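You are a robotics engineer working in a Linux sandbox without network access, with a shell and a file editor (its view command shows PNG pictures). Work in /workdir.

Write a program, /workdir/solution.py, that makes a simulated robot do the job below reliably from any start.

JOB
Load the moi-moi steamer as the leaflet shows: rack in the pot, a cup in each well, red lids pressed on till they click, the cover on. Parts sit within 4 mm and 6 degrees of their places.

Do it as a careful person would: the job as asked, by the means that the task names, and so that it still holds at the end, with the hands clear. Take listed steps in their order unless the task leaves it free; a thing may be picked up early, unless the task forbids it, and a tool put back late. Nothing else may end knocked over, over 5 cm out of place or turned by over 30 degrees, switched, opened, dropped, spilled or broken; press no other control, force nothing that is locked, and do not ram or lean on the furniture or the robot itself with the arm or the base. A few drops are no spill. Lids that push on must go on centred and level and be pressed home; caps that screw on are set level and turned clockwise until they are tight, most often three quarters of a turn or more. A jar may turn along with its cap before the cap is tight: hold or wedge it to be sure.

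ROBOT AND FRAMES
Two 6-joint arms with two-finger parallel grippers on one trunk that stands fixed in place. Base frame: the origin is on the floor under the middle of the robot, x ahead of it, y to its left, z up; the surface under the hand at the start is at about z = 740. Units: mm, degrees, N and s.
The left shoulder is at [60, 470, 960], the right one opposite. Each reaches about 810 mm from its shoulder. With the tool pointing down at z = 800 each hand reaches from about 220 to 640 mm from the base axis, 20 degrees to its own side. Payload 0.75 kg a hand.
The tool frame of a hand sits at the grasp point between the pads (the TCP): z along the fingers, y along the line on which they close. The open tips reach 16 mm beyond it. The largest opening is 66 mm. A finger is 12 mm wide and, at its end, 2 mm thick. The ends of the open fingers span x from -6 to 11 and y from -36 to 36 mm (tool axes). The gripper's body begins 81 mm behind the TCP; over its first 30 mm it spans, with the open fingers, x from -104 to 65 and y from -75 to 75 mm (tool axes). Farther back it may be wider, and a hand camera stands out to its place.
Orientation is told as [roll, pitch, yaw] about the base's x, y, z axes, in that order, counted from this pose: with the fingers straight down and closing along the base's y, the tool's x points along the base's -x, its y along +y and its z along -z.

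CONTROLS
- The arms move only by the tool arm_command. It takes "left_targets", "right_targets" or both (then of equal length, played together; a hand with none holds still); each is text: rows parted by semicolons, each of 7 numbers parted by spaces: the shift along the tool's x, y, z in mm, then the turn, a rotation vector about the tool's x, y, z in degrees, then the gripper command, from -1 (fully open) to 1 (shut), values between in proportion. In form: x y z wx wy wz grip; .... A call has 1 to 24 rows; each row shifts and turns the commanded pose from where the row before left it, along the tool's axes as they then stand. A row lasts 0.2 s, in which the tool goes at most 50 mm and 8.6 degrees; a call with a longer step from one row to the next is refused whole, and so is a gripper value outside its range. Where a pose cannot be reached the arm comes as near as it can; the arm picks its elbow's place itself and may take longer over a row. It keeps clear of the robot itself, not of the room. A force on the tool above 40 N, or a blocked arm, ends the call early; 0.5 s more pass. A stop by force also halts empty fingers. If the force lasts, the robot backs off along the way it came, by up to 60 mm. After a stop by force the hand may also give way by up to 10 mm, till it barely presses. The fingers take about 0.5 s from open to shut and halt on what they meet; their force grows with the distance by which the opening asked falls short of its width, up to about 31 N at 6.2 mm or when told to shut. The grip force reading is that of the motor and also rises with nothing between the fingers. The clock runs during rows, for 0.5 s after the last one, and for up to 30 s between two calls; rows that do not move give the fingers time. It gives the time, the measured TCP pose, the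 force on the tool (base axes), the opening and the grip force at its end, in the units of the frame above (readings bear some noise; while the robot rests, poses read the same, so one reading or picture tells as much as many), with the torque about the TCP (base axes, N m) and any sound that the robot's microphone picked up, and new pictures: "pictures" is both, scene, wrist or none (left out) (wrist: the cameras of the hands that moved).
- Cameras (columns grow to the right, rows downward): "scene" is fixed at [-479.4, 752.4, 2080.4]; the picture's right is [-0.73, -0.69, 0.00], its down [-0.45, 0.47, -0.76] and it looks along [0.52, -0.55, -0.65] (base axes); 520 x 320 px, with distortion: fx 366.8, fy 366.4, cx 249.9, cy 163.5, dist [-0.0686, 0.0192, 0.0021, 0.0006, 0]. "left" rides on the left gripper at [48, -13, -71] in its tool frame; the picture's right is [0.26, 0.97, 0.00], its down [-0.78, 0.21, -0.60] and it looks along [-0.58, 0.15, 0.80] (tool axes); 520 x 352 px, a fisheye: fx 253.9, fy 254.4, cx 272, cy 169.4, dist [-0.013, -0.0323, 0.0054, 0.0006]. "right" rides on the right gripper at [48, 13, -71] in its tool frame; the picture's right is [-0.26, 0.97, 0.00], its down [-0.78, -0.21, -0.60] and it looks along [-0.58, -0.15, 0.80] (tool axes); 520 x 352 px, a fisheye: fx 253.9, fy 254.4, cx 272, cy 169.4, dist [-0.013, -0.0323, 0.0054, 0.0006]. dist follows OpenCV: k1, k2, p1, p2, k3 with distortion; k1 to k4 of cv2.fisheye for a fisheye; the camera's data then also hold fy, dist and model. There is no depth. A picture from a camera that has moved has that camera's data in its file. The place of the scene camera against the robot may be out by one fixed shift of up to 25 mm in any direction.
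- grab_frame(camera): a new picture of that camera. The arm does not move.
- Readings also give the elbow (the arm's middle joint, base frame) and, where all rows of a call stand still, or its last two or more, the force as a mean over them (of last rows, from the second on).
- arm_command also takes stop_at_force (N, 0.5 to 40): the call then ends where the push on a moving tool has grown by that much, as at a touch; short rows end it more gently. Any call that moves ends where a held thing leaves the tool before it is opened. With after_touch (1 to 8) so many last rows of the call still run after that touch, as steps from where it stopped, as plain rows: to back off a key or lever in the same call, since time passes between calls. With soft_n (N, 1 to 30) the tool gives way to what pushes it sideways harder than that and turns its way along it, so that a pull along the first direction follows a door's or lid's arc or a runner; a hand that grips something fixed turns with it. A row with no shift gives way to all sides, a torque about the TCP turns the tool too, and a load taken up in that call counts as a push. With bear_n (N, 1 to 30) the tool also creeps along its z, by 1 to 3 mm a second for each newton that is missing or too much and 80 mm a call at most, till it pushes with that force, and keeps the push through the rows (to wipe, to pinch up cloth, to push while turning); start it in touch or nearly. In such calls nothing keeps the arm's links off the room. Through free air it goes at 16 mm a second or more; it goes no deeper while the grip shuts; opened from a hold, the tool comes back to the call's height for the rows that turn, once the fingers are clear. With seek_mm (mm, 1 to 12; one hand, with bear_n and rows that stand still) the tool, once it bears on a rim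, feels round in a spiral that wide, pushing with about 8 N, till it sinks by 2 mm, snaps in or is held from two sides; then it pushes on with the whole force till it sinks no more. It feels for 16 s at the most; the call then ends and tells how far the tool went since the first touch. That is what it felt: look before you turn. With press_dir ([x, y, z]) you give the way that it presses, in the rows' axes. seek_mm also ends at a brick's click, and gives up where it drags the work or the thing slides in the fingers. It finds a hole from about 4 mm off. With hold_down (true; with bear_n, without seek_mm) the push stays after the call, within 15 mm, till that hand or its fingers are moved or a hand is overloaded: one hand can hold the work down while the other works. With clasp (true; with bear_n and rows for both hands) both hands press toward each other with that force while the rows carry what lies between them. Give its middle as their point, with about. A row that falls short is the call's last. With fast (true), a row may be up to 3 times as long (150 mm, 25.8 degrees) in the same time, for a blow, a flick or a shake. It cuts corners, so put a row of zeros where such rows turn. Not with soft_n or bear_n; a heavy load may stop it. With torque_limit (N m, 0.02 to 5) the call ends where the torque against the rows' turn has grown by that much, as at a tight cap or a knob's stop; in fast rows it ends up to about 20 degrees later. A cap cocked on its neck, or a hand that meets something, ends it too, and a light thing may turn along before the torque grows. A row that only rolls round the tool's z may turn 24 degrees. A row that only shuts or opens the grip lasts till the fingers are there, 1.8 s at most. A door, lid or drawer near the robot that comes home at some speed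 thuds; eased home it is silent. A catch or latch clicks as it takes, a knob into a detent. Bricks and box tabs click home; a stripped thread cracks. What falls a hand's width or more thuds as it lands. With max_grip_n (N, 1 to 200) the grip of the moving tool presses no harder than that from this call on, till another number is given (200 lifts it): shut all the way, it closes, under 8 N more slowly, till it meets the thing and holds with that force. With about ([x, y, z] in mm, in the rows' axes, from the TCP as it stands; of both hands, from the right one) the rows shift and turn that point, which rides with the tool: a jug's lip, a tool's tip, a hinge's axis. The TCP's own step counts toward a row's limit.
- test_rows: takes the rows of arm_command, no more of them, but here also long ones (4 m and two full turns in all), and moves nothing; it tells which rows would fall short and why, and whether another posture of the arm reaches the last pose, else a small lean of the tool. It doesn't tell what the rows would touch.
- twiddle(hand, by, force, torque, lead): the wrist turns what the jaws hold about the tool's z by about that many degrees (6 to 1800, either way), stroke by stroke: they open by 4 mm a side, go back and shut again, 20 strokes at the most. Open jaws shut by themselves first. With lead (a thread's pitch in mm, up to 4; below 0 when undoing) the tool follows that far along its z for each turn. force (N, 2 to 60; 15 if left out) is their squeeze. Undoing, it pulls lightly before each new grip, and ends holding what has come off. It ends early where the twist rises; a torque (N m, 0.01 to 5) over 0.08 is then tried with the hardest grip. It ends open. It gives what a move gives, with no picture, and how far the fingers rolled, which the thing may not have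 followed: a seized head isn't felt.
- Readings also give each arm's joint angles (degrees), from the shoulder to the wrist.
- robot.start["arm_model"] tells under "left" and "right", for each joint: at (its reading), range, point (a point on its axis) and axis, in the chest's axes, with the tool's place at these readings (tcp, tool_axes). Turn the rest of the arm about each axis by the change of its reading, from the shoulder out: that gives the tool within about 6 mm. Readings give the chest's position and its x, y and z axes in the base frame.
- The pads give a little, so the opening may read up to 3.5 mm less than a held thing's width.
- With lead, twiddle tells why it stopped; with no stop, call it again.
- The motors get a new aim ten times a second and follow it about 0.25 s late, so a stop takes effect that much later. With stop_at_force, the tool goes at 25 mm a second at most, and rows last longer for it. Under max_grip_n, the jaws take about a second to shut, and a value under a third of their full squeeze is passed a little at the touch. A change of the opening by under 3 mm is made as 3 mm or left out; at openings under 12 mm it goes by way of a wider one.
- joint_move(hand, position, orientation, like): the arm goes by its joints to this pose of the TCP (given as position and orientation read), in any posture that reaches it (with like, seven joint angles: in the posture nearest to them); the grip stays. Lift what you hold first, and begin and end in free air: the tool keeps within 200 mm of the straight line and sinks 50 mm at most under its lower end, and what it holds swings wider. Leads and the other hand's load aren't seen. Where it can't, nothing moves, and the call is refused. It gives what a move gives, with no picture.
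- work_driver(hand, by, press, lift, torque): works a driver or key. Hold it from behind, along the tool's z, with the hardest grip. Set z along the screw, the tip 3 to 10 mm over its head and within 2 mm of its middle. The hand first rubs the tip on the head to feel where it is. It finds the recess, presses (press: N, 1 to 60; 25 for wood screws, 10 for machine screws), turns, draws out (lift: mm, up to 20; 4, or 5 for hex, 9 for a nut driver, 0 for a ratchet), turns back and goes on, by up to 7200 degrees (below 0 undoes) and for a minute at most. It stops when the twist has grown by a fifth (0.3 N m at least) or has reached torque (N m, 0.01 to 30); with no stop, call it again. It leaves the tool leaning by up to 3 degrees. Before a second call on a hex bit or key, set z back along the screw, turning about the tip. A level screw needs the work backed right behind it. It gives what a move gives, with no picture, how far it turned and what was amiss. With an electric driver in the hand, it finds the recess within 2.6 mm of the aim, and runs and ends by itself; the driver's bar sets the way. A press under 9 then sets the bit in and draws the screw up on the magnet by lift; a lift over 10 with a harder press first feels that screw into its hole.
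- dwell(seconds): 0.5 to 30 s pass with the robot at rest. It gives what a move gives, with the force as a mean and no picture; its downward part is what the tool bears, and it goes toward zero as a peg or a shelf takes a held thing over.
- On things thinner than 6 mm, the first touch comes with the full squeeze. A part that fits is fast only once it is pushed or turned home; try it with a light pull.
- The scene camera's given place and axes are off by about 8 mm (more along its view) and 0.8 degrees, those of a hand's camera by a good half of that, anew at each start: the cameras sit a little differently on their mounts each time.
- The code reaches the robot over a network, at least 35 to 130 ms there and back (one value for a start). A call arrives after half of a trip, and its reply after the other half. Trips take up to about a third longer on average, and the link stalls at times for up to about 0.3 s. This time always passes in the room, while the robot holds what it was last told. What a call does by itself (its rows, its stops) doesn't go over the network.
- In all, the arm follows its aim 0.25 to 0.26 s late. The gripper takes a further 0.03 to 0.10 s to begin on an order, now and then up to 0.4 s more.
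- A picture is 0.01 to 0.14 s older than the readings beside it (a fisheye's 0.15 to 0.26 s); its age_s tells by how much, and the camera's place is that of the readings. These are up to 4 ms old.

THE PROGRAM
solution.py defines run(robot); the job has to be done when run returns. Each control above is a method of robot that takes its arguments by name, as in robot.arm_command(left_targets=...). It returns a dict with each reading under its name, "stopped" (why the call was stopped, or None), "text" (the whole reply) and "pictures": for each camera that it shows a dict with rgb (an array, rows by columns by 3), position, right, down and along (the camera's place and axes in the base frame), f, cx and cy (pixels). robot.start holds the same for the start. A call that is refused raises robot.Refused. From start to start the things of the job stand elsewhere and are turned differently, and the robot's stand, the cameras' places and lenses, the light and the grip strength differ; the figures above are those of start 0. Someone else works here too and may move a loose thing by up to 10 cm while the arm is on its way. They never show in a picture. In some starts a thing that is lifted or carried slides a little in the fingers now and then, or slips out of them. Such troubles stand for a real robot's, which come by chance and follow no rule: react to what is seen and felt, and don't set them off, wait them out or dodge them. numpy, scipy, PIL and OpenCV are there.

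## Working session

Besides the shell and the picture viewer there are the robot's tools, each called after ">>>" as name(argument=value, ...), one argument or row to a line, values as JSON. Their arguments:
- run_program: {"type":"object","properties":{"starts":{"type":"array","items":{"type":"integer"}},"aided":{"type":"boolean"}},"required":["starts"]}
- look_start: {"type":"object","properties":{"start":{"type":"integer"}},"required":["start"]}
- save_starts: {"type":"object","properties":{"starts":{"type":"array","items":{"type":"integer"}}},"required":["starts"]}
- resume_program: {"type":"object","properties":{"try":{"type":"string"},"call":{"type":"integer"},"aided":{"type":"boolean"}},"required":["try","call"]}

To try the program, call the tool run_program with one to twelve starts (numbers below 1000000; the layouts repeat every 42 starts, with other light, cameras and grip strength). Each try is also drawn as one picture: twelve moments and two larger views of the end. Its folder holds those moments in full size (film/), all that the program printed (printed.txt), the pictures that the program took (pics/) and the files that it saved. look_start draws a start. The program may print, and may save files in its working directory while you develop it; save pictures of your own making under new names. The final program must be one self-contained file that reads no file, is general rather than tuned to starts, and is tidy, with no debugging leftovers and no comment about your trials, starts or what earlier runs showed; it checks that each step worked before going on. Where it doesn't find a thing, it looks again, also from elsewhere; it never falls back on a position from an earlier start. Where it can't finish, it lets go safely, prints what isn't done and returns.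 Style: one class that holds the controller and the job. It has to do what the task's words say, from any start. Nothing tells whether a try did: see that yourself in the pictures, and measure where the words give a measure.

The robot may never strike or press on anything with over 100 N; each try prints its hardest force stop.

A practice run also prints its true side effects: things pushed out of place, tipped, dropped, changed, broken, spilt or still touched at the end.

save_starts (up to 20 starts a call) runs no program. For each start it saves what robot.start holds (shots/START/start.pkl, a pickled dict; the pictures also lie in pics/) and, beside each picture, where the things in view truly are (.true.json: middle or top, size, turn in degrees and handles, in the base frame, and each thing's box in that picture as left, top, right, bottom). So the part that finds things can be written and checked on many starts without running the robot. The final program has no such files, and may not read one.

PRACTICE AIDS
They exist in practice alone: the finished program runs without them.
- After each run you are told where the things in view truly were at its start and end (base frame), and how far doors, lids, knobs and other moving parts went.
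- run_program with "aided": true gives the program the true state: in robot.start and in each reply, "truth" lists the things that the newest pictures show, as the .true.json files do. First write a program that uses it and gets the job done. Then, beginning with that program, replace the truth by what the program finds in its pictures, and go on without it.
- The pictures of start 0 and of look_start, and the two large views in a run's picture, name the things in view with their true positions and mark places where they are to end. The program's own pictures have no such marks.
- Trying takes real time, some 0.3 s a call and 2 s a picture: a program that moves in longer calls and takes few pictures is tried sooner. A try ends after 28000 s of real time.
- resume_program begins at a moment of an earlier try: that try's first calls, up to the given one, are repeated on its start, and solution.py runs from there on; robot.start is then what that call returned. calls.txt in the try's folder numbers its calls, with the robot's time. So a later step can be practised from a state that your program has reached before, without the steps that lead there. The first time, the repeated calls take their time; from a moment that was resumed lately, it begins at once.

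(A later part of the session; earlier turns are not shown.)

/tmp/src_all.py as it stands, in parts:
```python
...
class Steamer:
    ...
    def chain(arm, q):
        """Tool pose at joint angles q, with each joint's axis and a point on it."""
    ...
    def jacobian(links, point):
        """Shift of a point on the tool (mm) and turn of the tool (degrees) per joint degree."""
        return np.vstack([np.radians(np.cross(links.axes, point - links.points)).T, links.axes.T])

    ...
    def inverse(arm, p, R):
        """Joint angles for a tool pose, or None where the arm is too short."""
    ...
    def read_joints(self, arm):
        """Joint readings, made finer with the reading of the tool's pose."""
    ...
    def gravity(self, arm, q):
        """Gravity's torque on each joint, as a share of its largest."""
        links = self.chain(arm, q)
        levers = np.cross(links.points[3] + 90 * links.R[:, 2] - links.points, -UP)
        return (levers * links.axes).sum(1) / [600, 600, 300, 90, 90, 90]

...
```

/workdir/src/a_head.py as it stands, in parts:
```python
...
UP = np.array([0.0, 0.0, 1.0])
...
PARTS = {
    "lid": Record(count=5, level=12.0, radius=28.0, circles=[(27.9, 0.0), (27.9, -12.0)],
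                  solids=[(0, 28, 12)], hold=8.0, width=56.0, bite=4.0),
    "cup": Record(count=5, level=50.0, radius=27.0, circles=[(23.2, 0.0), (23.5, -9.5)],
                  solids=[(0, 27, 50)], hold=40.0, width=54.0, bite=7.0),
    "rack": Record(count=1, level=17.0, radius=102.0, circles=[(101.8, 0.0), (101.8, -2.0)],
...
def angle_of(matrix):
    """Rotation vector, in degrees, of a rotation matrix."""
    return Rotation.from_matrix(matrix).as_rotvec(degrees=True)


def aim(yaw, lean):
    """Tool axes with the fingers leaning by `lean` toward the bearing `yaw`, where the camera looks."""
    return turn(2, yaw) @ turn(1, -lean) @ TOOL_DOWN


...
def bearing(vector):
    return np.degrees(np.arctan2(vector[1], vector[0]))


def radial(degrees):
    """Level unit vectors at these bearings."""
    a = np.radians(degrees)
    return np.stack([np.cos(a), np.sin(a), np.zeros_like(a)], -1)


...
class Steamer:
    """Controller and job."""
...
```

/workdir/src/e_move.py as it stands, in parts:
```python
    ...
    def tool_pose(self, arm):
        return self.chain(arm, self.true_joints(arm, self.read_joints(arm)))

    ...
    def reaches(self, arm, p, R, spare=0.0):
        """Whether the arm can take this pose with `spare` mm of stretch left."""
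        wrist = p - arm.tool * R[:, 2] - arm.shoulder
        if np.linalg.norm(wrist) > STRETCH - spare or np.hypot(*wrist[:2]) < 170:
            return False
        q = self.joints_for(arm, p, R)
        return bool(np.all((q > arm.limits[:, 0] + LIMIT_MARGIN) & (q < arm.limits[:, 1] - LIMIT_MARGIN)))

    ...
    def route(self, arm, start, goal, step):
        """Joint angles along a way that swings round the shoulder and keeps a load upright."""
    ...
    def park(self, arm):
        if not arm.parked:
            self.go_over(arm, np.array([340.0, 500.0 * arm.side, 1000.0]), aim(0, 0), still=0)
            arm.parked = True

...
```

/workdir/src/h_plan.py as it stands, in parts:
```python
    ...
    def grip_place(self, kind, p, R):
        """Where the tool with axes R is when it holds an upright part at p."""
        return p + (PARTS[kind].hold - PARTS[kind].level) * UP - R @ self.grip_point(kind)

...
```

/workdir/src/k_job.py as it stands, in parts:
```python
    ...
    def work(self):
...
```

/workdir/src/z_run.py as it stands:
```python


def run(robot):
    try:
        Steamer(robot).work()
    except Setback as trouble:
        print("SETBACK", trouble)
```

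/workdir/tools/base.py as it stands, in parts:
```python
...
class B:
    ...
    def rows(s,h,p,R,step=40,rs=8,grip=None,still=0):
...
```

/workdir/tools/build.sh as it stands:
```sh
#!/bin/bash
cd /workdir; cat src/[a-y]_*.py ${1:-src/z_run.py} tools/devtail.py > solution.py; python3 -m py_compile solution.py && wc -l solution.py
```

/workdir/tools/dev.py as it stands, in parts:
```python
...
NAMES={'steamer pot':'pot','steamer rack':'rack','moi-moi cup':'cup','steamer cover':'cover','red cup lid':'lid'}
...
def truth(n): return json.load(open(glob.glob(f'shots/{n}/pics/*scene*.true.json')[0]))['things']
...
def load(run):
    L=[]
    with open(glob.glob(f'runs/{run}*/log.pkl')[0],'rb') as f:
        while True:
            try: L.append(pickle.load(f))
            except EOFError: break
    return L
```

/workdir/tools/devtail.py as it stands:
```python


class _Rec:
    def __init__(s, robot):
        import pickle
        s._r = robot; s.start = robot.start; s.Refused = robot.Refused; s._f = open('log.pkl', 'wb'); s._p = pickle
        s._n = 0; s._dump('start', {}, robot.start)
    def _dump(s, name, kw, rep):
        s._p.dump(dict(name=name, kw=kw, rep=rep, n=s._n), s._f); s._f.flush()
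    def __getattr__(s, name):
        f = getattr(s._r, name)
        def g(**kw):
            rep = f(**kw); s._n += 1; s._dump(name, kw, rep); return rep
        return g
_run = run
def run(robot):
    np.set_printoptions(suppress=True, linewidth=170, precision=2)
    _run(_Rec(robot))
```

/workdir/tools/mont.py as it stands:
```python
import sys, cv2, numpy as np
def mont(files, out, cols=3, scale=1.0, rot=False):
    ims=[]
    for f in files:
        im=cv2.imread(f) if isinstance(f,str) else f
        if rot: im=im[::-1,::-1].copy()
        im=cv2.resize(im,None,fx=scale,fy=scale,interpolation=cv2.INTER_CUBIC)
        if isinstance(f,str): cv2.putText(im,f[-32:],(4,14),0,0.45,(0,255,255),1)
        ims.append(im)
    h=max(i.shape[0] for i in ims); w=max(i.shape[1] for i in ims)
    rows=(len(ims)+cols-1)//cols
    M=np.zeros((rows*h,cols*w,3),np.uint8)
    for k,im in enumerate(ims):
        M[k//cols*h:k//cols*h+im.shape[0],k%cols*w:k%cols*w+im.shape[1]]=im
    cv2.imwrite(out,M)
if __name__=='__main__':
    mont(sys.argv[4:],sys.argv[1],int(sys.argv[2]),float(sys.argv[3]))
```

View /workdir/runs/015_start14/film.png

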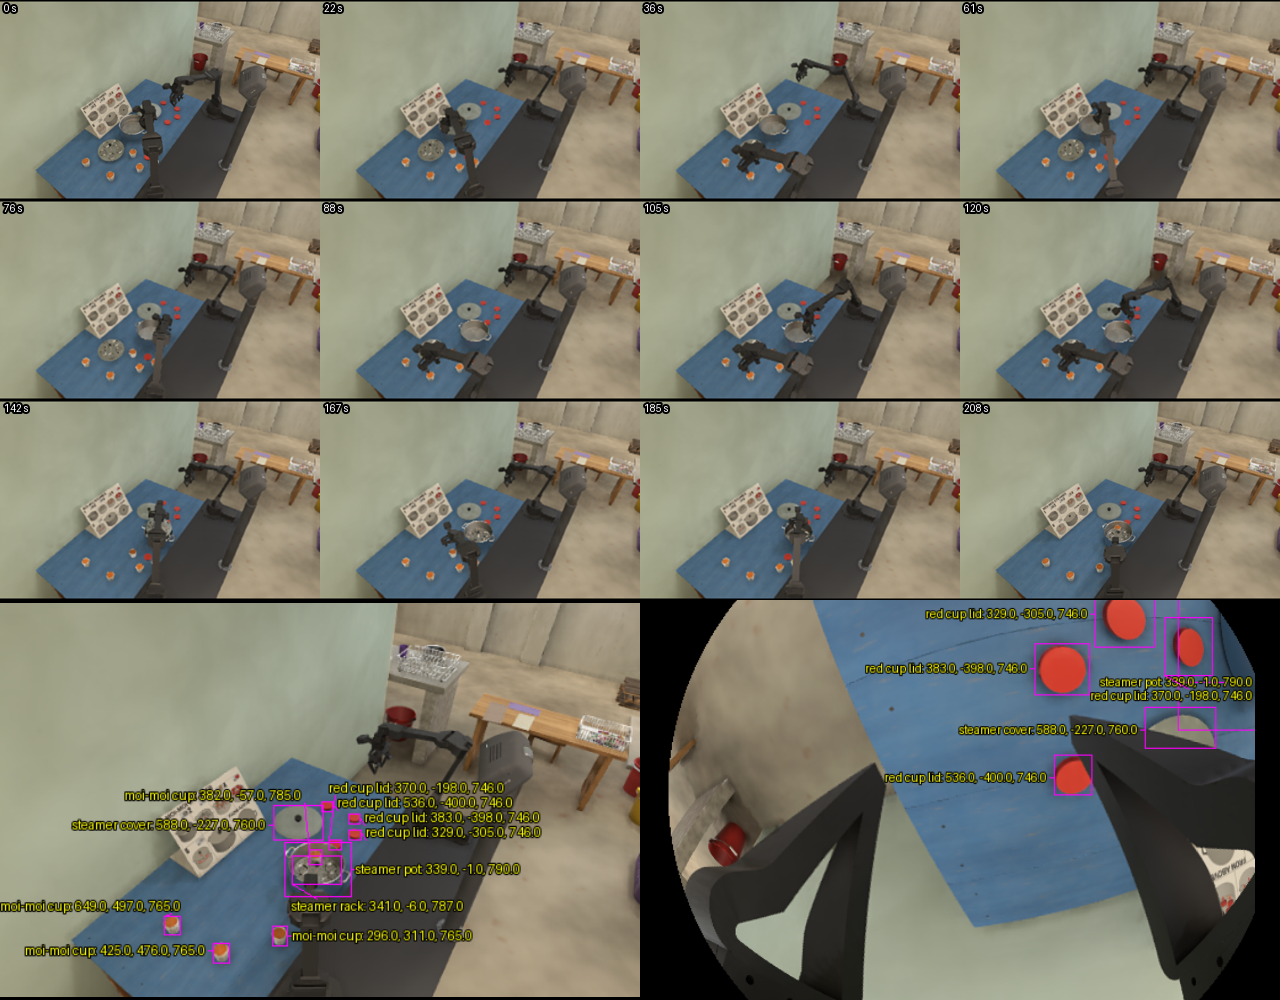

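```bash
cd /workdir && cat > tools/replay.py <<'EOF'
"""Replay a logged run through the current source (replies are taken from the log whatever is commanded)."""
exec(open('tools/dev.py').read())
class End(Exception): pass
class Replay:
    class Refused(Exception): pass
    def __init__(s,run): s.L=load(run); s.start=s.L[0]['rep']; s.n=0; s.diverged=None
    def __getattr__(s,name):
        def g(**kw):
            s.n+=1
            if s.n>=len(s.L): raise End()
            e=s.L[s.n]
            if s.diverged is None and (e['name']!=name or set(e['kw'])!=set(kw)): s.diverged=s.n; print('DIVERGED at',s.n)
            return e['rep']
        return g
EOF
cat > tools/t14.py <<'EOF'
exec(open('tools/replay.py').read())
r=Replay('015_start14'); s=Steamer(r)
og=Steamer.glide
def glide(self,arm,point,target,still=0,**o):
    q0=self.read_joints(arm); c0=arm.command.copy(); t=self.tool_pose(arm); m0=t.p+t.R@point-target
    x=og(self,arm,point,target,still,**o); t=self.tool_pose(arm); m=t.p+t.R@point-target
    out=radial(bearing(t.points[3]-arm.shoulder)); B=np.array([out,np.cross(UP,out),UP])
    print('G',r.n,'miss',B@m0,'->',B@m,'dc',arm.command-c0,'dq',self.read_joints(arm)-q0,'c-q',arm.command-self.read_joints(arm))
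    return x
Steamer.glide=glide
try: s.work()
except Setback as e: print(e, s.read_joints(s.arms[0]))
EOF
python3 tools/t14.py | grep -v "^   " | cut -c1-230
```

```text
True
True
[('lid', array([304., 191.])), ('cup', array([644., 497.])), ('cup', array([420., 475.])), ('cup', array([291., 310.])), ('cup', array([223., 215.])), ('cup', array([408., 239.])), ('lid', array([ 367., -199.])), ('lid', array([ 5
drag left [550.29  50.31 840.02] [325.   0. 740.] 10.045067144819157 7.999999999999972 -10.0
  aim [ 0.31 -0.06  0.01] 0.29 0.2 4
pot [364.29   6.75 840.02] 4.5
drag right [364.29   6.75 840.02] [325.   0. 740.] 18.0 0.0 10.0
  aim [0.07 0.38 0.74] 0.51 0.1 7
pot [334.77  -1.83 840.04] 2.5
fetch rack [575.6  302.55 756.75] [334.77  -1.83 759.04] left 15 -20.0 -60.0
  aim [ 0.74  0.05 -1.05] 0.51 0.1 2
  aim [ 0.61 -0.15 -1.15] 0.47 0.2 2
G 49 miss [ 0.56 -1.43 15.75] -> [0.26 0.23 0.97] dc [-0.71  1.32  0.94 -0.11 -2.25  0.16] dq [-0.14  1.27  0.81 -0.09 -2.02 -0.01] c-q [-0.28  0.26  0.5  -0.99 -0.64  0.57]
G 50 miss [0.26 0.23 7.19] -> [0.06 0.59 0.53] dc [ 0.    0.64  0.37 -0.05 -1.01  0.08] dq [-0.02  0.56  0.41 -0.03 -1.    0.01] c-q [-0.25  0.34  0.47 -1.01 -0.65  0.64]
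G 51 miss [0.06 0.59 4.19] -> [-0.05  0.12 -1.93] dc [ 0.6   0.39  0.18 -0.03 -0.57  0.04] dq [ 0.07  0.53  0.35 -0.06 -0.93  0.31] c-q [ 0.28  0.2   0.29 -0.98 -0.29  0.37]
G 52 miss [-0.05  0.12  3.19] -> [ 0.63 -0.11  1.28] dc [-0.    0.32  0.1  -0.02 -0.42  0.03] dq [ 0.    0.19  0.1   0.09 -0.5  -0.07] c-q [ 0.28  0.33  0.3  -1.09 -0.21  0.47]
  grip [ 0.56 -0.3   1.28] 19.4 28.9
  load [-1.14  0.53 -0.71] [ 0.08 -0.27  0.03] 0.42 0.98 [0.09 0.07 0.13 0.14 0.2 ] 19.4
  load [-0.01 -0.05 -0.04] [ 0.03 -0.   -0.  ] 0.42 0.98 [0.09 0.07 0.13 0.14 0.2 ] 19.4
  pot seen [-0.22 -0.09 -0.06] ['lid', 'cover']
G 57 miss [ 2.47  1.26 14.05] -> [ 1.47 -0.38  2.64] dc [ 0.49  0.02  2.68 -0.05 -2.7   0.13] dq [ 0.27  0.03  2.18 -0.21 -2.33 -0.02] c-q [ 0.14 -0.01  0.3   0.4  -0.64 -0.18]
G 58 miss [ 1.47 -0.37  7.94] -> [ 0.3  -0.43 -0.12] dc [ 0.    0.06  1.44 -0.03 -1.5   0.07] dq [ 0.05  0.04  1.5  -0.09 -1.57  0.03] c-q [ 0.09  0.02  0.23  0.46 -0.57 -0.13]
G 59 miss [ 0.3  -0.43  4.31] -> [ 1.39 -0.38  2.05] dc [ 0.    0.14  0.61 -0.02 -0.75  0.04] dq [-0.01  0.06  0.39  0.01 -0.74  0.01] c-q [ 0.1   0.09  0.46  0.43 -0.58 -0.11]
G 60 miss [ 1.39 -0.38  7.32] -> [-1.51 -0.32 -2.13] dc [ 0.    0.11  1.25 -0.03 -1.36  0.07] dq [ 0.    0.03  1.76 -0.02 -1.57 -0.01] c-q [ 0.1   0.18 -0.06  0.41 -0.37 -0.03]
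G 61 miss [-1.51 -0.32 -2.13] -> [-1.82 -0.43 -2.78] dc [-0.    0.25 -0.42  0.01  0.17 -0.01] dq [ 0.01  0.04  0.05 -0.   -0.01  0.  ] c-q [ 0.09  0.38 -0.52  0.42 -0.19 -0.05]
G 62 miss [-1.82 -0.43 -2.78] -> [-2.35 -0.15 -6.01] dc [-0.    0.3  -0.51  0.01  0.21 -0.01] dq [-0.03  0.47 -0.25  0.01  0.25 -0.03] c-q [ 0.12  0.21 -0.79  0.42 -0.24 -0.03]
G 63 miss [-2.35 -0.15 -6.01] -> [ 0.02 -0.54 -6.03] dc [-0.    0.39 -0.66  0.01  0.27 -0.02] dq [ 0.04  0.53 -0.89  0.01  0.41  0.01] c-q [ 0.08  0.08 -0.56  0.41 -0.38 -0.06]
  lined [ -0.46  -0.29 101.97]
G 64 miss [ 0.02 -0.54  7.  ] -> [ 2.7  -0.88  3.98] dc [-0.42  0.34  0.8  -0.03 -1.14  0.06] dq [-0.02  0.37  0.03  0.12 -0.77  0.03] c-q [-0.33  0.05  0.21  0.27 -0.74 -0.03]
G 65 miss [ 2.7  -0.88  7.  ] -> [ 2.99 -0.69  1.4 ] dc [-0.07 -0.07  1.5  -0.04 -1.43  0.08] dq [-0.02  0.14  0.91 -0.   -1.29 -0.03] c-q [-0.38 -0.16  0.8   0.23 -0.88  0.07]
G 66 miss [ 2.99 -0.7   7.  ] -> [-0.21  0.98 -1.46] dc [-0.05 -0.08  1.52 -0.04 -1.44  0.08] dq [-0.17  0.02  1.61 -0.03 -1.41  0.1 ] c-q [-0.27 -0.26  0.72  0.21 -0.92  0.05]
G 67 miss [-0.21  0.98  7.  ] -> [0.53 1.   1.84] dc [ 0.65  0.46  0.61 -0.03 -1.07  0.06] dq [ 0.08  0.18  0.78 -0.21 -1.29  0.23] c-q [ 0.3   0.02  0.54  0.39 -0.7  -0.12]
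G 68 miss [0.53 1.   7.  ] -> [-0.48 -1.04  0.94] dc [ 0.09  0.37  0.77 -0.04 -1.14  0.07] dq [ 0.22  0.12  1.02 -0.02 -1.21 -0.  ] c-q [ 0.16  0.27  0.3   0.37 -0.62 -0.05]
G 69 miss [-0.48 -1.04  7.  ] -> [ 0.14 -1.2  -1.22] dc [-0.55  0.55  0.47 -0.03 -1.01  0.06] dq [-0.04  0.57  0.69  0.13 -1.38  0.07] c-q [-0.35  0.24  0.07  0.21 -0.26 -0.06]
G 70 miss [ 0.14 -1.2   7.  ] -> [ 0.58 -0.15  0.67] dc [-0.1   0.48  0.6  -0.04 -1.07  0.06] dq [-0.04  0.68  0.07 -0.18 -0.56 -0.  ] c-q [-0.41  0.04  0.6   0.35 -0.77  0.  ]
G 71 miss [ 0.58 -0.15  7.  ] -> [ 0.48  0.02 -0.64] dc [ 0.    0.43  0.68 -0.04 -1.11  0.07] dq [-0.01  0.63  0.44 -0.01 -0.95  0.02] c-q [-0.4  -0.15  0.84  0.32 -0.93  0.06]
G 72 miss [0.48 0.02 7.  ] -> [-0.16  0.25  0.75] dc [ 0.    0.47  0.61 -0.04 -1.08  0.07] dq [-0.    0.26  0.86 -0.05 -1.24 -0.01] c-q [-0.39  0.06  0.59  0.33 -0.77  0.13]
G 73 miss [-0.16  0.25  7.  ] -> [ 0.28  0.6  -0.4 ] dc [-0.    0.59  0.41 -0.04 -1.    0.06] dq [-0.02  0.68  0.32 -0.05 -0.99  0.03] c-q [-0.38 -0.03  0.68  0.33 -0.78  0.17]
G 74 miss [0.28 0.6  7.  ] -> [ 0.2  -0.16 -0.76] dc [ 0.73  0.54  0.49 -0.05 -1.04  0.07] dq [ 0.01  0.43  0.91  0.17 -1.6   0.18] c-q [ 0.34  0.08  0.26  0.11 -0.21  0.06]
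G 75 miss [ 0.2  -0.16  7.  ] -> [-0.51 -0.41  0.26] dc [ 0.    0.58  0.44 -0.05 -1.01  0.07] dq [ 0.03  0.45  0.62 -0.02 -1.07 -0.  ] c-q [ 0.31  0.21  0.08  0.08 -0.16  0.13]
G 76 miss [-0.51 -0.41  7.  ] -> [-1.6  -0.64 -2.1 ] dc [-0.    0.7   0.22 -0.05 -0.92  0.06] dq [ 0.11  0.98  0.05 -0.27 -0.53  0.4 ] c-q [ 0.2  -0.07  0.25  0.31 -0.55 -0.2 ]
G 77 miss [-1.6  -0.64  7.  ] -> [-1.42 -0.34 -0.63] dc [-0.55  0.87 -0.1  -0.04 -0.77  0.05] dq [-0.02  0.86  0.02 -0.03 -0.7  -0.18] c-q [-0.34 -0.06  0.13  0.29 -0.62  0.04]
G 78 miss [-1.42 -0.34  7.  ] -> [-0.7   0.92  3.05] dc [-0.    0.86 -0.09 -0.04 -0.77  0.06] dq [-0.08  0.48 -0.02 -0.16 -0.49  0.18] c-q [-0.26  0.33  0.07  0.41 -0.91 -0.08]
G 79 miss [-0.7   0.92  5.63] -> [2.24 0.71 4.17] dc [ 0.64  0.64  0.02 -0.04 -0.67  0.05] dq [ 0.02  0.26 -0.05 -0.01 -0.77  0.19] c-q [ 0.36  0.71  0.14  0.39 -0.8  -0.22]
G 80 miss [2.24 0.71 4.17] -> [6.11 0.47 3.97] dc [ 0.06  0.1   0.72 -0.05 -0.82  0.07] dq [ 0.06  0.13 -0.02 -0.1  -0.92  0.05] c-q [ 0.37  0.68  0.88  0.44 -0.71 -0.19]
  noted [ 0.65 -3.44  1.15] 0.54 0.1
fetch cup [407.74 239.11 790.14] [375.73 -55.98 809.15] left 22 -30.0 308.5
  aim [-0.38  0.11  0.53] 0.94 0.2 2
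  aim [-0.93 -0.29  0.52] 0.98 0.3 1
G 87 miss [ 0.16 -0.96 14.97] -> [-1.15  1.52 -0.44] dc [-0.74  2.32  0.34 -1.47 -2.63  1.53] dq [-0.03  2.21  0.7  -2.79 -2.88  2.59] c-q [-0.38  0.71  0.22 -0.54 -0.31  0.54]
G 88 miss [-1.15  1.52  6.55] -> [ 0.05  0.5  -0.34] dc [ 0.84  1.16 -0.12 -0.72 -1.02  0.74] dq [ 0.02  1.21 -0.03  0.32 -1.34 -0.07] c-q [ 0.44  0.67  0.13 -1.57  0.    1.35]
G 89 miss [0.05 0.5  7.67] -> [ 0.01  0.03 -0.4 ] dc [ 0.    1.24  0.08 -1.09 -1.29  1.12] dq [ 0.1   1.31  0.05 -0.82 -1.27  0.58] c-q [ 0.34  0.6   0.16 -1.84 -0.02  1.88]
  grip [ 0.02  0.02 -0.4 ] 52.8 29.3
  load [-0.24 -0.06 -0.29] [ 0.33 -0.29  0.  ] 0.93 1.0 [0.5  0.24 0.39 0.2  0.26] 52.8
  load [-0.29  0.24  0.39] [-0.32  0.03 -0.01] 0.88 1.0 [0.57 0.25 0.46 0.21 0.3 ] 52.8
  load [ 0.21 -0.15 -0.35] [0.08 0.08 0.  ] 0.91 1.0 [0.49 0.23 0.39 0.19 0.27] 52.8
  well seen [ 0.05 -0.12  0.18] ['lid', 'cover', 'rack']
G 96 miss [-1.16  5.87 13.05] -> [-0.26  0.51 -2.12] dc [ 0.96  1.22  0.32 -0.2  -1.52  0.29] dq [ 0.56  1.56  0.01 -0.33 -1.18  0.36] c-q [ 0.18  0.12  0.42  0.26 -0.69 -0.04]
G 97 miss [-0.26  0.51  5.8 ] -> [1.08 0.29 2.09] dc [ 0.16  0.52  0.17 -0.09 -0.69  0.14] dq [ 0.05  0.38  0.13 -0.22 -0.86  0.1 ] c-q [ 0.28  0.26  0.46  0.39 -0.52 -0.01]
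G 98 miss [1.08 0.29 4.13] -> [-0.4  0.5 -1. ] dc [ 0.    0.16  0.54 -0.1  -0.69  0.14] dq [-0.01  0.17  0.69 -0.09 -0.73  0.12] c-q [ 0.3   0.25  0.31  0.38 -0.48  0.02]
G 99 miss [-0.4   0.5   4.04] -> [-1.02 -0.27 -1.13] dc [ 0.04  0.42  0.02 -0.06 -0.43  0.09] dq [ 0.09  0.42  0.19 -0.1  -0.41  0.2 ] c-q [ 0.25  0.25  0.14  0.41 -0.51 -0.09]
  lined [-0.74  0.75 16.87]
G 100 miss [-1.02 -0.27  7.  ] -> [-0.08 -0.57  0.72] dc [-0.    0.8  -0.11 -0.1  -0.68  0.14] dq [ 0.04  0.7  -0.04 -0.11 -0.74  0.2 ] c-q [ 0.21  0.35  0.07  0.42 -0.45 -0.14]
G 101 miss [-0.08 -0.57  7.  ] -> [ 0.77 -0.36 -0.07] dc [-0.55  0.66  0.17 -0.13 -0.82  0.18] dq [-0.02  0.75  0.03 -0.11 -0.89  0.08] c-q [-0.33  0.25  0.21  0.4  -0.38 -0.05]
G 102 miss [ 0.77 -0.36  6.52] -> [ 0.98 -0.13  4.06] dc [ 0.    0.49  0.41 -0.14 -0.88  0.2 ] dq [ 0.01  0.23  0.09 -0.18 -0.39  0.33] c-q [-0.34  0.51  0.54  0.44 -0.87 -0.18]
G 103 miss [ 0.98 -0.13  4.06] -> [ 2.31 -0.35  3.97] dc [ 0.    0.23  0.4  -0.11 -0.62  0.15] dq [ 0.01  0.05  0.03  0.01 -0.5  -0.02] c-q [-0.34  0.68  0.91  0.32 -0.99 -0.01]
  noted [ 0.67 -0.75  0.93] 0.94 0.2
fetch cup [222.11 215.1  790.07] [395.93  16.35 809.87] left 15 -60.0 380.5
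  aim [-0.03  0.31  0.46] 0.95 0.2 5
  aim [-0.26  0.44  0.25] 0.89 0.0 3
G 110 miss [ 1.06  1.03 25.81] -> [ 0.9   1.12 25.52] dc [ 0.54  5.28  0.91 -0.34 -6.19  0.36] dq [-0.01  0.06 -0.01 -0.01  0.02 -0.  ] c-q [ 0.47  8.18  1.5   0.53 -8.53 -0.47]
G 111 miss [ 0.9   1.12 25.52] -> [ 0.75  1.36 24.37] dc [ 0.17  5.62  0.34 -0.88 -5.96  0.9 ] dq [-0.04  0.19  0.11 -0.01 -0.34 -0.01] c-q [  0.68  13.62   1.73  -0.34 -14.16   0.44]
G 112 miss [ 0.75  1.36 24.37] -> [ 0.58  1.33 24.24] dc [ 0.21  5.63 -0.19 -5.25 -5.42  5.27] dq [ 0.    0.02  0.   -0.    0.03  0.  ] c-q [  0.89  19.23   1.54  -5.59 -19.62   5.71]
G 113 miss [ 0.58  1.33 24.24] -> [ 0.49  1.38 24.09] dc [   0.21    5.74   -0.7  -167.74    0.93  167.76] dq [-0.01  0.02  0.01 -0.   -0.01 -0.  ] c-q [   1.1    24.95    0.83 -173.33  -18.68  173.47]
G 114 miss [ 0.49  1.38 24.09] -> [ 0.23  1.4  24.  ] dc [ 0.21  5.75 -1.17 -3.01  4.57  3.03] dq [-0.   -0.02  0.05 -0.   -0.03 -0.  ] c-q [   1.32   30.72   -0.4  -176.34  -14.08  176.5 ]
G 115 miss [ 0.23  1.4  24.  ] -> [ 0.15  1.44 23.92] dc [ 0.21  5.68 -1.64 -0.69  4.04  0.7 ] dq [-0.01  0.01  0.01 -0.   -0.01 -0.  ] c-q [   1.54   36.39   -2.05 -177.02  -10.04  177.2 ]
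G 116 miss [ 0.15  1.44 23.92] -> [ 0.08  1.48 23.91] dc [ 0.22  5.55 -2.05 -0.3   3.5   0.31] dq [-0.01 -0.01  0.01 -0.    0.   -0.  ] c-q [   1.77   41.95   -4.11 -177.32   -6.54  177.51]
G 117 miss [ 0.08  1.48 23.91] -> [-0.03  1.52 23.86] dc [ 0.23  5.4  -2.44 -0.16  2.96  0.17] dq [-0.01  0.01 -0.   -0.01  0.04 -0.  ] c-q [   2.     47.34   -6.55 -177.47   -3.62  177.68]
G 118 miss [-0.03  1.52 23.86] -> [-0.16  1.5  23.78] dc [ 0.23  5.22 -2.8  -0.1   2.42  0.1 ] dq [ 0.    0.    0.02  0.   -0.    0.  ] c-q [   2.23   52.56   -9.36 -177.57   -1.19  177.78]
the hand could not be lined up [ 57.99   1.73 140.53  -1.67  21.68  -5.48]
```

```bash
cd /workdir && python3 tools/mont.py view/a.png 3 1.0 runs/015_start14/pics/{059_left,074_left,076_left,105_left,110_left,115_left,119_left,120_left,131_left}.png
```

```text
(no output)
```

View /workdir/view/a.png

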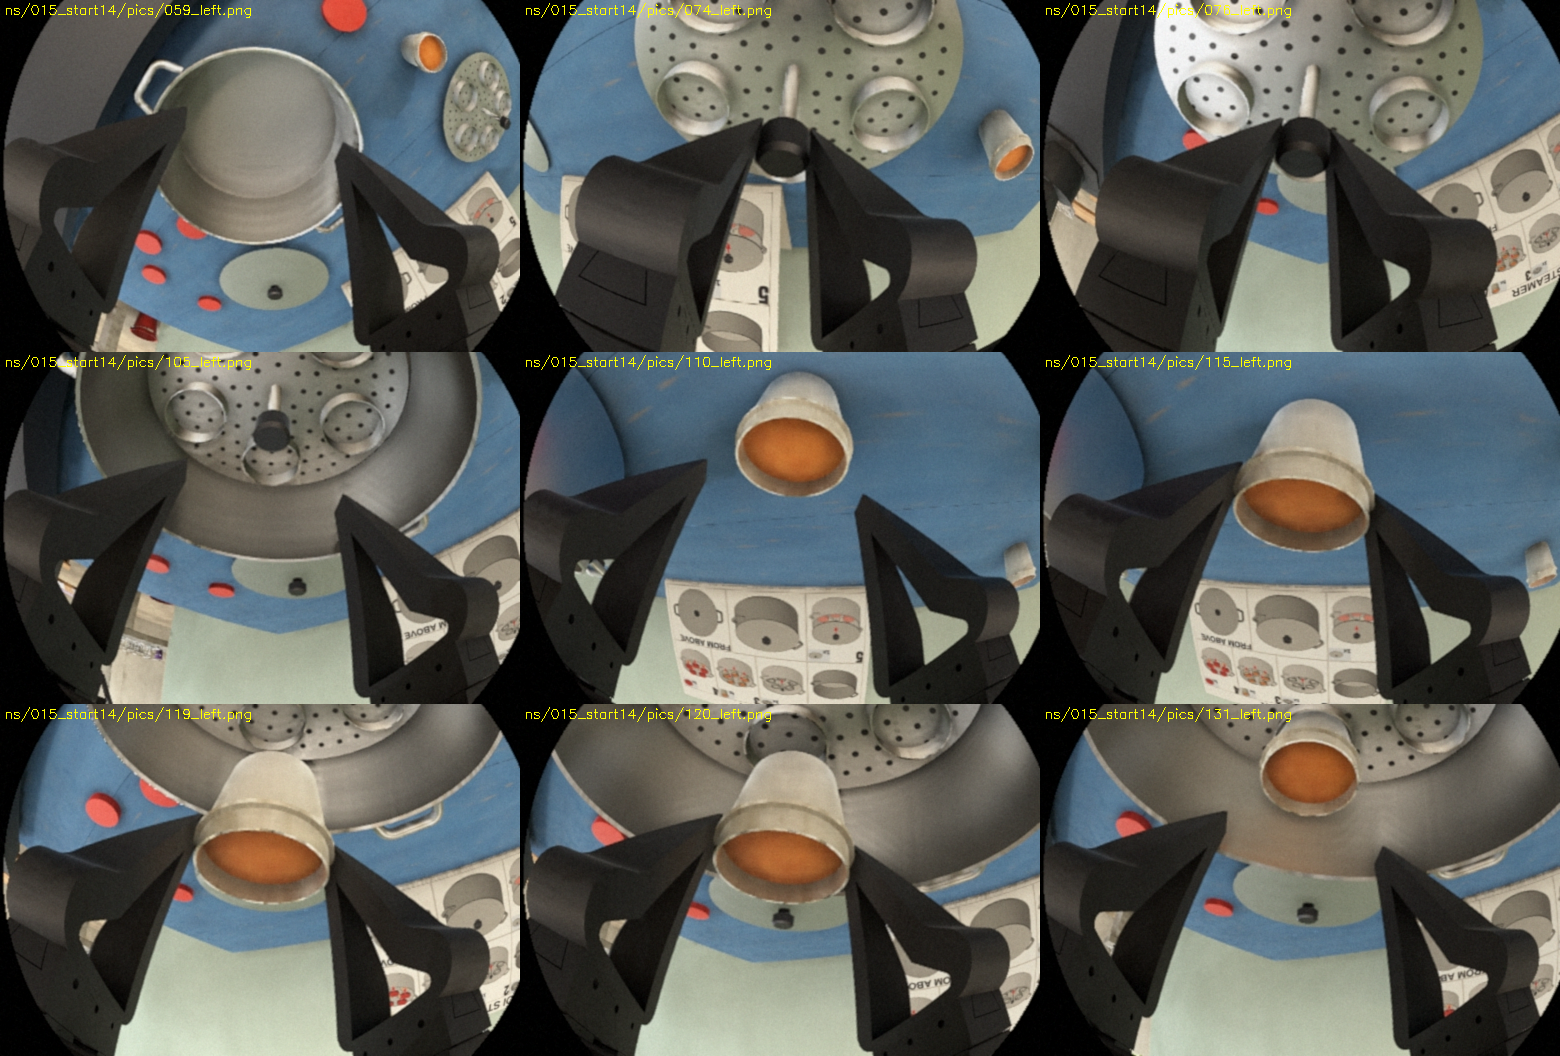

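```bash
cd /workdir && python3 - <<'EOF'
exec(open('tools/dev.py').read())
L=load('015_start14')
for i in (107,108,109,110,111): print(i,L[i]['rep']['text'][:900],'\n')
EOF
```

```text
107 time_s: 197.8
left_position: [226.3, 208.8, 906.5]
left_orientation: [3.5, -17.5, -64.9]
left_ft_force: [2.4, -5.6, -1.5]
left_moment: [-0.05, -0.07, 0.04]
left_grip_width: 65.8
left_gripper_force: 0.1
left_joint angles: [58.5, -11.1, 0.0, 135.4, -2.5, 38.0, -4.1]
left_elbow: [60.0, 469.0, 1265.9]
right_position: [339.4, -496.8, 1001.0]
right_orientation: [3.2, -1.2, -2.7]
right_ft_force: [1.4, 0.1, 0.1]
right_moment: [-0.01, -0.04, 0.01]
right_grip_width: 66.0
right_gripper_force: 0.0
right_joint angles: [-7.8, -14.1, 0.0, 116.7, 3.4, 76.6, -6.0]
right_elbow: [44.8, -467.9, 1265.0]
left joints allow a turn about the tool's z of: [170.0, -180.0]
chest position: [0.1, -0.0, 960.2]
chest axes: [[1.0, 0.0, 0.0], [0.0, 1.0, 0.0], [0.0, 0.0, 1.0]] 

108 time_s: 199.4
left_position: [225.5, 209.6, 867.6]
left_orientation: [2.9, -17.2, -65.3]
left_ft_force: [-1.0, -2.6, 3.2]
left_mean force: [-0.32, -1.18, 2.71]
left_moment: [0.12, 0.05, 0.09]
left_grip_width: 65.8
left_gripper_force: 0.1
left_joint angles: [58.1, -5.4, 0.0, 138.8, -1.5, 29.2, -5.7]
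left_elbow: [76.1, 443.8, 1264.1]
right_position: [339.4, -496.8, 1001.1]
right_orientation: [3.2, -1.2, -2.7]
right_ft_force: [0.2, -0.8, -0.4]
right_mean force: [0.43, 0.2, -0.36]
right_moment: [0.01, 0.01, 0.0]
right_grip_width: 66.0
right_gripper_force: 0.0
right_joint angles: [-7.8, -14.1, 0.0, 116.7, 3.4, 76.6, -6.0]
right_elbow: [44.8, -467.9, 1265.0]
left joints allow a turn about the tool's z of: [170.0, -180.0]
chest position: [0.1, -0.0, 960.2]
chest axes: [[1.0, 0.0, 0.0], [0.0, 1.0, 0.0], [0.0, 0.0, 1.0]] 

109 time_s: 200.7
left_position: [225.1, 209.1, 831.0]
left_orientation: [2.6, -16.1, -65.3]
left_ft_force: [0.3, -1.5, 3.1]
left_moment: [0.07, 0.03, 0.07]
left_grip_width: 65.8
left_gripper_force: 0.0
left_joint angles: [58.0, 1.4, 0.0, 140.3, -1.7, 22.0, -5.5]
left_elbow: [95.9, 413.1, 1258.1]
left hand out of reach, approached as far as the arm can: row 3 (row 3: the arm would meet the robot's body; short by 11.0 mm and 0.0 degrees)
right_position: [339.4, -496.8, 1001.1]
right_orientation: [3.2, -1.2, -2.7]
right_ft_force: [0.5, 0.1, 0.7]
right_moment: [0.0, -0.01, -0.01]
right_grip_width: 66.0
right_gripper_force: 0.2
right_joint angles: [-7.8, -14.1, 0.0, 116.7, 3.4, 76.6, -6.0]
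right_elbow: [44.8, -467.9, 1265.0]
left joints allow a turn about the tool's z of: [0.0, -110.0]
chest position: [0.1, -0.0, 960.2]
chest axes: [[1.0, 0.0, 0.0], [0.0, 1.0, 0.0], [0.0, 0.0, 1.0]] 

110 time_s: 201.6
left_position: [225.1, 209.3, 830.8]
left_orientation: [2.6, -16.0, -65.3]
left_ft_force: [1.0, -1.9, 2.6]
left_moment: [0.08, 0.06, 0.05]
left_grip_width: 65.8
left_gripper_force: 0.0
left_joint angles: [58.0, 1.5, 0.0, 140.3, -1.7, 22.0, -5.5]
left_elbow: [95.9, 413.1, 1258.1]
left hand out of reach, approached as far as the arm can: row 1 (row 1: the arm would meet the robot's body; short by 9.0 mm and 0.0 degrees)
right_position: [339.4, -496.8, 1001.1]
right_orientation: [3.2, -1.2, -2.7]
right_ft_force: [0.8, 0.4, -0.3]
right_moment: [0.05, 0.03, 0.01]
right_grip_width: 66.0
right_gripper_force: 0.1
right_joint angles: [-7.8, -14.1, 0.0, 116.7, 3.4, 76.6, -6.0]
right_elbow: [44.8, -467.9, 1265.0]
left joints allow a turn about the tool's z of: [0.0, -110.0]
chest position: [0.1, -0.0, 960.2]
chest axes: [[1.0, 0.0, 0.0], [0.0, 1.0, 0.0], [0.0, 0.0, 1.0]] 

111 time_s: 202.4
left_position: [225.2, 209.6, 829.6]
left_orientation: [2.6, -16.1, -65.3]
left_ft_force: [0.2, -1.4, 4.0]
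left_moment: [0.11, 0.09, 0.08]
left_grip_width: 65.8
left_gripper_force: 0.0
left_joint angles: [58.0, 1.7, 0.0, 140.4, -1.7, 21.7, -5.5]
left_elbow: [96.0, 412.0, 1258.0]
left hand out of reach, approached as far as the arm can: row 1 (row 1: the arm would meet the robot's body; short by 8.0 mm and 0.0 degrees)
right_position: [339.4, -496.8, 1001.1]
right_orientation: [3.2, -1.2, -2.7]
right_ft_force: [1.0, 0.2, -0.3]
right_moment: [0.03, -0.02, 0.01]
right_grip_width: 66.0
right_gripper_force: 0.1
right_joint angles: [-7.8, -14.1, 0.0, 116.7, 3.4, 76.6, -6.0]
right_elbow: [44.8, -467.9, 1265.0]
left joints allow a turn about the tool's z of: [0.0, -110.0]
chest position: [0.1, -0.0, 960.2]
chest axes: [[1.0, 0.0, 0.0], [0.0, 1.0, 0.0], [0.0, 0.0, 1.0]] 
```

```bash
cd /workdir && cat > tools/t15.py <<'EOF'
exec(open('tools/replay.py').read())
import io,contextlib
r=Replay('015_start14'); s=Steamer(r); D=[]
og=Steamer.send
def send(self,arm,*a,**o):
    x=og(self,arm,*a,**o)
    if r.n<108:
        q=self.read_joints(arm); l=self.chain(arm,q); J=self.jacobian(l,l.p)
        F=np.array(self.reply[arm.hand+'_ft_force']); M=np.array(self.reply[arm.hand+'_moment'])
        tau=np.degrees(J[:3]).T@F/1000+J[3:].T@M
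        D.append(np.r_[self.arms.index(arm),arm.command-q,tau,self.gravity(arm,q),r.n])
    return x
Steamer.send=send
with contextlib.redirect_stdout(io.StringIO()):
  try: s.work()
  except Setback as e: pass
D=np.array(D); D=D[D[:,0]==0]
for j in range(6):
    A=np.c_[D[:,1+j],D[:,13+j],np.ones(len(D))]; c,*_=np.linalg.lstsq(A,-D[:,7+j],rcond=None)
    print(j,'K Nm/deg',c,'res',np.std(A@c+D[:,7+j]).round(3),'range',D[:,1+j].min().round(2),D[:,1+j].max().round(2))
EOF
python3 tools/t15.py
cat > tools/exp6.py <<'EOF'


def run(robot):
    s = Steamer(robot)
    for a in s.arms: s.park(a)
    a = s.arms[0]
    first = True
    for lean, rel in ((15, 0), (0, 0), (15, 90), (15, -90), (15, 150), (0, 150)):
      print("lean", lean, "rel", rel)
      for x in (180, 200, 220, 240, 270, 300):
        line = ""
        for y in range(0, 701, 50):
            p = np.array([x, y, 758.0]); R = aim(bearing(p - a.shoulder) + rel, lean)
            if not s.reaches(a, p, R): line += "-"; continue
            c = s.chain(a, a.command); rows = []
            for b in (p + 150 * UP, p):
                rows.append(np.r_[(b - c.p) @ c.R, angle_of(c.R.T @ R), -1]); c = Record(p=b, R=R)
            r = robot.test_rows(left_targets=";".join(" ".join(f"{v:.3f}" for v in row) for row in rows))
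            bad = "body" in r["text"]
            if first or (bad and first is None): print(list(r), r["text"]); first = None if first else False
            line += "B" if bad else "?" if "short" in r["text"] else "."
        print(x, line)
EOF
tools/build.sh tools/exp6.py
```

```text
0 K Nm/deg [1.   0.   0.04] res 0.392 range -0.58 3.2
1 K Nm/deg [ 1.43  1.46 -0.78] res 1.436 range -1.96 1.03
2 K Nm/deg [ 1.49 -3.85  3.68] res 1.673 range -1.43 2.49
3 K Nm/deg [ 0.13  2.33 -0.03] res 0.274 range -2.08 1.59
4 K Nm/deg [0.78 0.26 0.3 ] res 1.19 range -1.71 0.51
5 K Nm/deg [-0.    0.    0.02] res 0.06 range -1.15 1.88
1288 solution.py
```

>>> run_program(
  starts=[14],
  aided=true,
)

```text
start 14: the program ran to its end; ended at 38 s after 454 calls; force stops 0; side effects: none; picture: runs/016_start14/film.png
truly, at the start (base frame, mm): steamer pot middle [554.0, 51.0, 790.0], turned 1.0 degrees; steamer rack middle [581.0, 303.0, 782.0], turned -98.0 degrees; moi-moi cup middle [413.0, 240.0, 765.0], turned -156.0 degrees; moi-moi cup middle [227.0, 217.0, 765.0], turned 93.0 degrees; moi-moi cup middle [296.0, 311.0, 765.0], turned -40.0 degrees; moi-moi cup middle [425.0, 476.0, 765.0], turned 10.0 degrees; moi-moi cup middle [649.0, 497.0, 765.0], turned -165.0 degrees; steamer cover middle [588.0, -227.0, 760.0], turned -92.0 degrees; red cup lid middle [309.0, 192.0, 746.0], turned 15.0 degrees; red cup lid middle [536.0, -400.0, 746.0], turned 177.0 degrees; red cup lid middle [383.0, -398.0, 746.0], turned -150.0 degrees; red cup lid middle [370.0, -198.0, 746.0], turned -81.0 degrees; red cup lid middle [329.0, -305.0, 746.0], turned 140.0 degrees
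truly, at the end (base frame, mm): steamer pot middle [554.0, 51.0, 790.0], turned 1.0 degrees; steamer rack middle [581.0, 303.0, 782.0], turned -98.0 degrees; moi-moi cup middle [413.0, 240.0, 765.0], turned -156.0 degrees; moi-moi cup middle [227.0, 217.0, 765.0], turned 93.0 degrees; moi-moi cup middle [296.0, 311.0, 765.0], turned -40.0 degrees; moi-moi cup middle [425.0, 476.0, 765.0], turned 10.0 degrees; moi-moi cup middle [649.0, 497.0, 765.0], turned -165.0 degrees; steamer cover middle [588.0, -227.0, 760.0], turned -92.0 degrees; red cup lid middle [309.0, 192.0, 746.0], turned 15.0 degrees; red cup lid middle [536.0, -400.0, 746.0], turned 177.0 degrees; red cup lid middle [383.0, -398.0, 746.0], turned -150.0 degrees; red cup lid middle [370.0, -198.0, 746.0], turned -81.0 degrees; red cup lid middle [329.0, -305.0, 746.0], turned 140.0 degrees
lean 15 rel 0
['stopped', 'text', 'left hand would fall short', 'truth', 'pictures'] left hand would fall short: row 2 (row 2: the arm would meet the robot's body; short by 89.0 mm and 0.0 degrees; no clear posture reaches the last pose from here)
['stopped', 'text', 'left hand would fall short', 'truth', 'pictures'] left hand would fall short: row 2 (row 2: the arm would meet the robot's body; short by 90.0 mm and 0.0 degrees; no clear posture reaches the last pose from here)
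180 BBBBB---------.
200 BBBBBB--------.
220 BBBBBB--------.
240 BBBBBB-------?.
270 .......------..
300 ........---?...
lean 0 rel 0
180 BBBBBBB-----BB.
200 BBBBBBBB----BB.
220 BBBBBBBBB--B...
240 B..............
270 ...............
300 ...............
lean 15 rel 90
180 BBBBBBBB----BB.
200 BBBBBBBB----BB.
220 BBBBBBBBB-BBBB.
240 BBBBBBBBBBBB...
270 ...............
300 ...............
lean 15 rel -90
180 BBBBBBBB----BB.
200 BBBBBBBB----BB.
220 ......BBB-BBBB.
240 .........BBBB..
270 ...............
300 ...............
lean 15 rel 150
180 BBBBBBBB----???
200 BBBBBBBB---B???
220 BBBBBBBBBBBB???
240 B.BBBB....B.???
270 ............???
300 .............??
lean 0 rel 150
180 BBBBBBB-----???
200 BBBBBBBB----???
220 BBBBBBBBB--B???
240 ......BBBBBB???
270 ..........B.???
300 .............??
```

```bash
cd /workdir && python3 - <<'EOF'
exec(open('tools/dev.py').read())
R=[]
for n in range(40):
    for t in truth(n):
        if t['centre'][0]<262: R.append((t['centre'][0],t['centre'][1],NAMES[t['name']],n))
print(sorted(R))
EOF
cat > tools/exp6.py <<'EOF'


def run(robot):
    s = Steamer(robot)
    for a in s.arms: s.park(a)
    a = s.arms[0]
    for kind, x, y in (("lid", 215, 250), ("lid", 225, 60), ("lid", 235, 380), ("cup", 215, 250), ("lid", 200, 150)):
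      print(kind, x, y)
      for lean in (0, 15, 28, 38):
        line = ""
        for yaw in range(-180, 180, 20):
            R = aim(yaw, lean); p = s.grip_place(kind, np.array([x, y, 740 + PARTS[kind].level]), R)
            if not s.reaches(a, p, R): line += "-"; continue
            c = s.chain(a, a.command); rows = []
            path = s.route(a, a.command, s.inverse(a, p + 100 * UP, R), 100)[::-1][::3][::-1] + [s.inverse(a, p, R)]
            for q in path:
                b = s.chain(a, q)
                rows.append(np.r_[(b.p - c.p) @ c.R, angle_of(c.R.T @ b.R), -1]); c = b
            r = robot.test_rows(left_targets=";".join(" ".join(f"{v:.3f}" for v in row) for row in rows))
            line += "B" if "body" in r["text"] else "?" if "short" in r["text"] else "."
            if line[-1] == "?": print(r["text"][:200])
        print("%2d" % lean, line)
    print(r)
EOF
tools/build.sh tools/exp6.py
```

```text
[(217.0, -200.0, 'lid', 4), (227.0, 217.0, 'cup', 14), (229.0, -171.0, 'lid', 30), (229.0, 215.0, 'cup', 19), (237.0, -106.0, 'lid', 16), (239.0, 159.0, 'cup', 22), (239.0, 387.0, 'cup', 6), (242.0, -153.0, 'lid', 31), (242.0, 180.0, 'cup', 28), (243.0, -348.0, 'lid', 36), (246.0, 191.0, 'cup', 30), (250.0, -198.0, 'lid', 29), (250.0, 392.0, 'cup', 39), (251.0, 220.0, 'cup', 39), (252.0, -341.0, 'lid', 19), (252.0, 311.0, 'cup', 34), (261.0, -242.0, 'lid', 8)]
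1289 solution.py
```

>>> run_program(
  starts=[14],
  aided=true,
)

```text
start 14: the program ran to its end; ended at 27 s after 286 calls; force stops 0; side effects: none; picture: runs/017_start14/film.png
truly, at the start (base frame, mm): steamer pot middle [554.0, 51.0, 790.0], turned 1.0 degrees; steamer rack middle [581.0, 303.0, 782.0], turned -98.0 degrees; moi-moi cup middle [413.0, 240.0, 765.0], turned -156.0 degrees; moi-moi cup middle [227.0, 217.0, 765.0], turned 93.0 degrees; moi-moi cup middle [296.0, 311.0, 765.0], turned -40.0 degrees; moi-moi cup middle [425.0, 476.0, 765.0], turned 10.0 degrees; moi-moi cup middle [649.0, 497.0, 765.0], turned -165.0 degrees; steamer cover middle [588.0, -227.0, 760.0], turned -92.0 degrees; red cup lid middle [309.0, 192.0, 746.0], turned 15.0 degrees; red cup lid middle [536.0, -400.0, 746.0], turned 177.0 degrees; red cup lid middle [383.0, -398.0, 746.0], turned -150.0 degrees; red cup lid middle [370.0, -198.0, 746.0], turned -81.0 degrees; red cup lid middle [329.0, -305.0, 746.0], turned 140.0 degrees
truly, at the end (base frame, mm): steamer pot middle [554.0, 51.0, 790.0], turned 1.0 degrees; steamer rack middle [581.0, 303.0, 782.0], turned -98.0 degrees; moi-moi cup middle [413.0, 240.0, 765.0], turned -156.0 degrees; moi-moi cup middle [227.0, 217.0, 765.0], turned 93.0 degrees; moi-moi cup middle [296.0, 311.0, 765.0], turned -40.0 degrees; moi-moi cup middle [425.0, 476.0, 765.0], turned 10.0 degrees; moi-moi cup middle [649.0, 497.0, 765.0], turned -165.0 degrees; steamer cover middle [588.0, -227.0, 760.0], turned -92.0 degrees; red cup lid middle [309.0, 192.0, 746.0], turned 15.0 degrees; red cup lid middle [536.0, -400.0, 746.0], turned 177.0 degrees; red cup lid middle [383.0, -398.0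, 746.0], turned -150.0 degrees; red cup lid middle [370.0, -198.0, 746.0], turned -81.0 degrees; red cup lid middle [329.0, -305.0, 746.0], turned 140.0 degrees
lid 215 250
 0 .BBBBBBBBBBBBBB-BB
15 ..BBBBBBBBBBBBB--.
28 ...BBB--BBBBBB---.
38 ...B-----BBBBB---.
lid 225 60
 0 ..BBBBBB...BBB--B.
15 ...BBBBBBBBBBB--..
28 ....BBBBBBBBBB--..
38 ....BBBBBBBBBB--..
lid 235 380
 0 B..BBBB.....BBBBB-
15 ....BB-----BBBB.--
28 -...B------BBBB---
38 --..--------BBB---
cup 215 250
 0 .BBBBBBB...BBBB-BB
15 ..BBBBBBB.BBBBB--.
28 ...BBB-BBBBBBBB--.
38 ...BB---BBBBBB---.
lid 200 150
 0 BBBBBBBBB.BBBBB-BB
15 .BBBBBBBBBBBBB--BB
28 ..BBBBBBBBBBBB--B.
38 ..BBB--BBBBBBB--B.
{'stopped': None, 'text': 'every row is in reach', 'every row is in reach': '', 'truth': [{'name': 'steamer pot', 'centre': [554.0, 51.0, 790.0], 'size': [289.0, 224.0, 100.0], 'yaw': 1.0, 'tilt': 0, 'foot_top_z': [740.0, 840.0]}, {'name': 'steamer rack', 'centre': [581.0, 303.0, 782.0], 'size': [204.0, 204.0, 84.0], 'yaw': -98.0, 'tilt': 0, 'foot_top_z': [740.0, 824.0]}, {'name': 'moi-moi cup', 'centre': [413.0, 240.0, 765.0], 'size': [54.0, 54.0, 50.0], 'yaw': -156.0, 'tilt': 0, 'foot_top_z': [740.0, 790.0]}, {'name': 'moi-moi cup', 'centre': [227.0, 217.0, 765.0], 'size': [54.0, 54.0, 50.0], 'yaw': 93.0, 'tilt': 0, 'foot_top_z': [740.0, 790.0]}, {'name': 'moi-moi cup', 'centre': [296.0, 311.0, 765.0], 'size': [54.0, 54.0, 50.0], 'yaw': -40.0, 'tilt': 0, 'foot_top_z': [740.0, 790.0]}, {'name': 'moi-moi cup', 'centre': [425.0, 476.0, 765.0], 'size': [54.0, 54.0, 50.0], 'yaw': 10.0, 'tilt': 0, 'foot_top_z': [740.0, 790.0]}, {'name': 'moi-moi cup', 'centre': [649.0, 497.0, 765.0], 'size': [54.0, 54.0, 50.0], 'yaw': -165.0, 'tilt': 0, 'foot_top_z': [740.0, 790.0]}, {'name': 'steamer cover', 'centre': [588.0, -227.0, 760.0],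 'size': [230.0, 230.0, 41.0], 'yaw': -92.0, 'tilt': 0, 'foot_top_z': [740.0, 781.0]}, {'name': 'red cup lid', 'centre': [309.0, 192.0, 746.0], 'size': [56.0, 56.0, 12.0], 'yaw': 15.0, 'tilt': 0, 'foot_top_z': [740.0, 752.0]}, {'name': 'red cup lid', 'centre': [536.0, -400.0, 746.0], 'size': [56.0, 56.0, 12.0], 'yaw': 177.0, 'tilt': 0, 'foot_top_z': [740.0, 752.0]}, {'name': 'red cup lid', 'centre': [383.0, -398.0, 746.0], 'size': [56.0, 56.0, 12.0], 'yaw': -150.0, 'tilt': 0, 'foot_top_z': [740.0, 752.0]}, {'name': 'red cup lid', 'centre': [370.0, -198.0, 746.0], 'size': [56.0, 56.0, 12.0], 'yaw': -81.0, 'tilt': 0, 'foot_top_z': [740.0, 752.0]}, {'name': 'red cup lid', 'centre': [329.0, -305.0, 746.0], 'size': [56.0, 56.0, 12.0], 'yaw': 140.0, 'tilt': 0, 'foot_top_z': [740.0, 752.0]}], 'pictures': {}}
```

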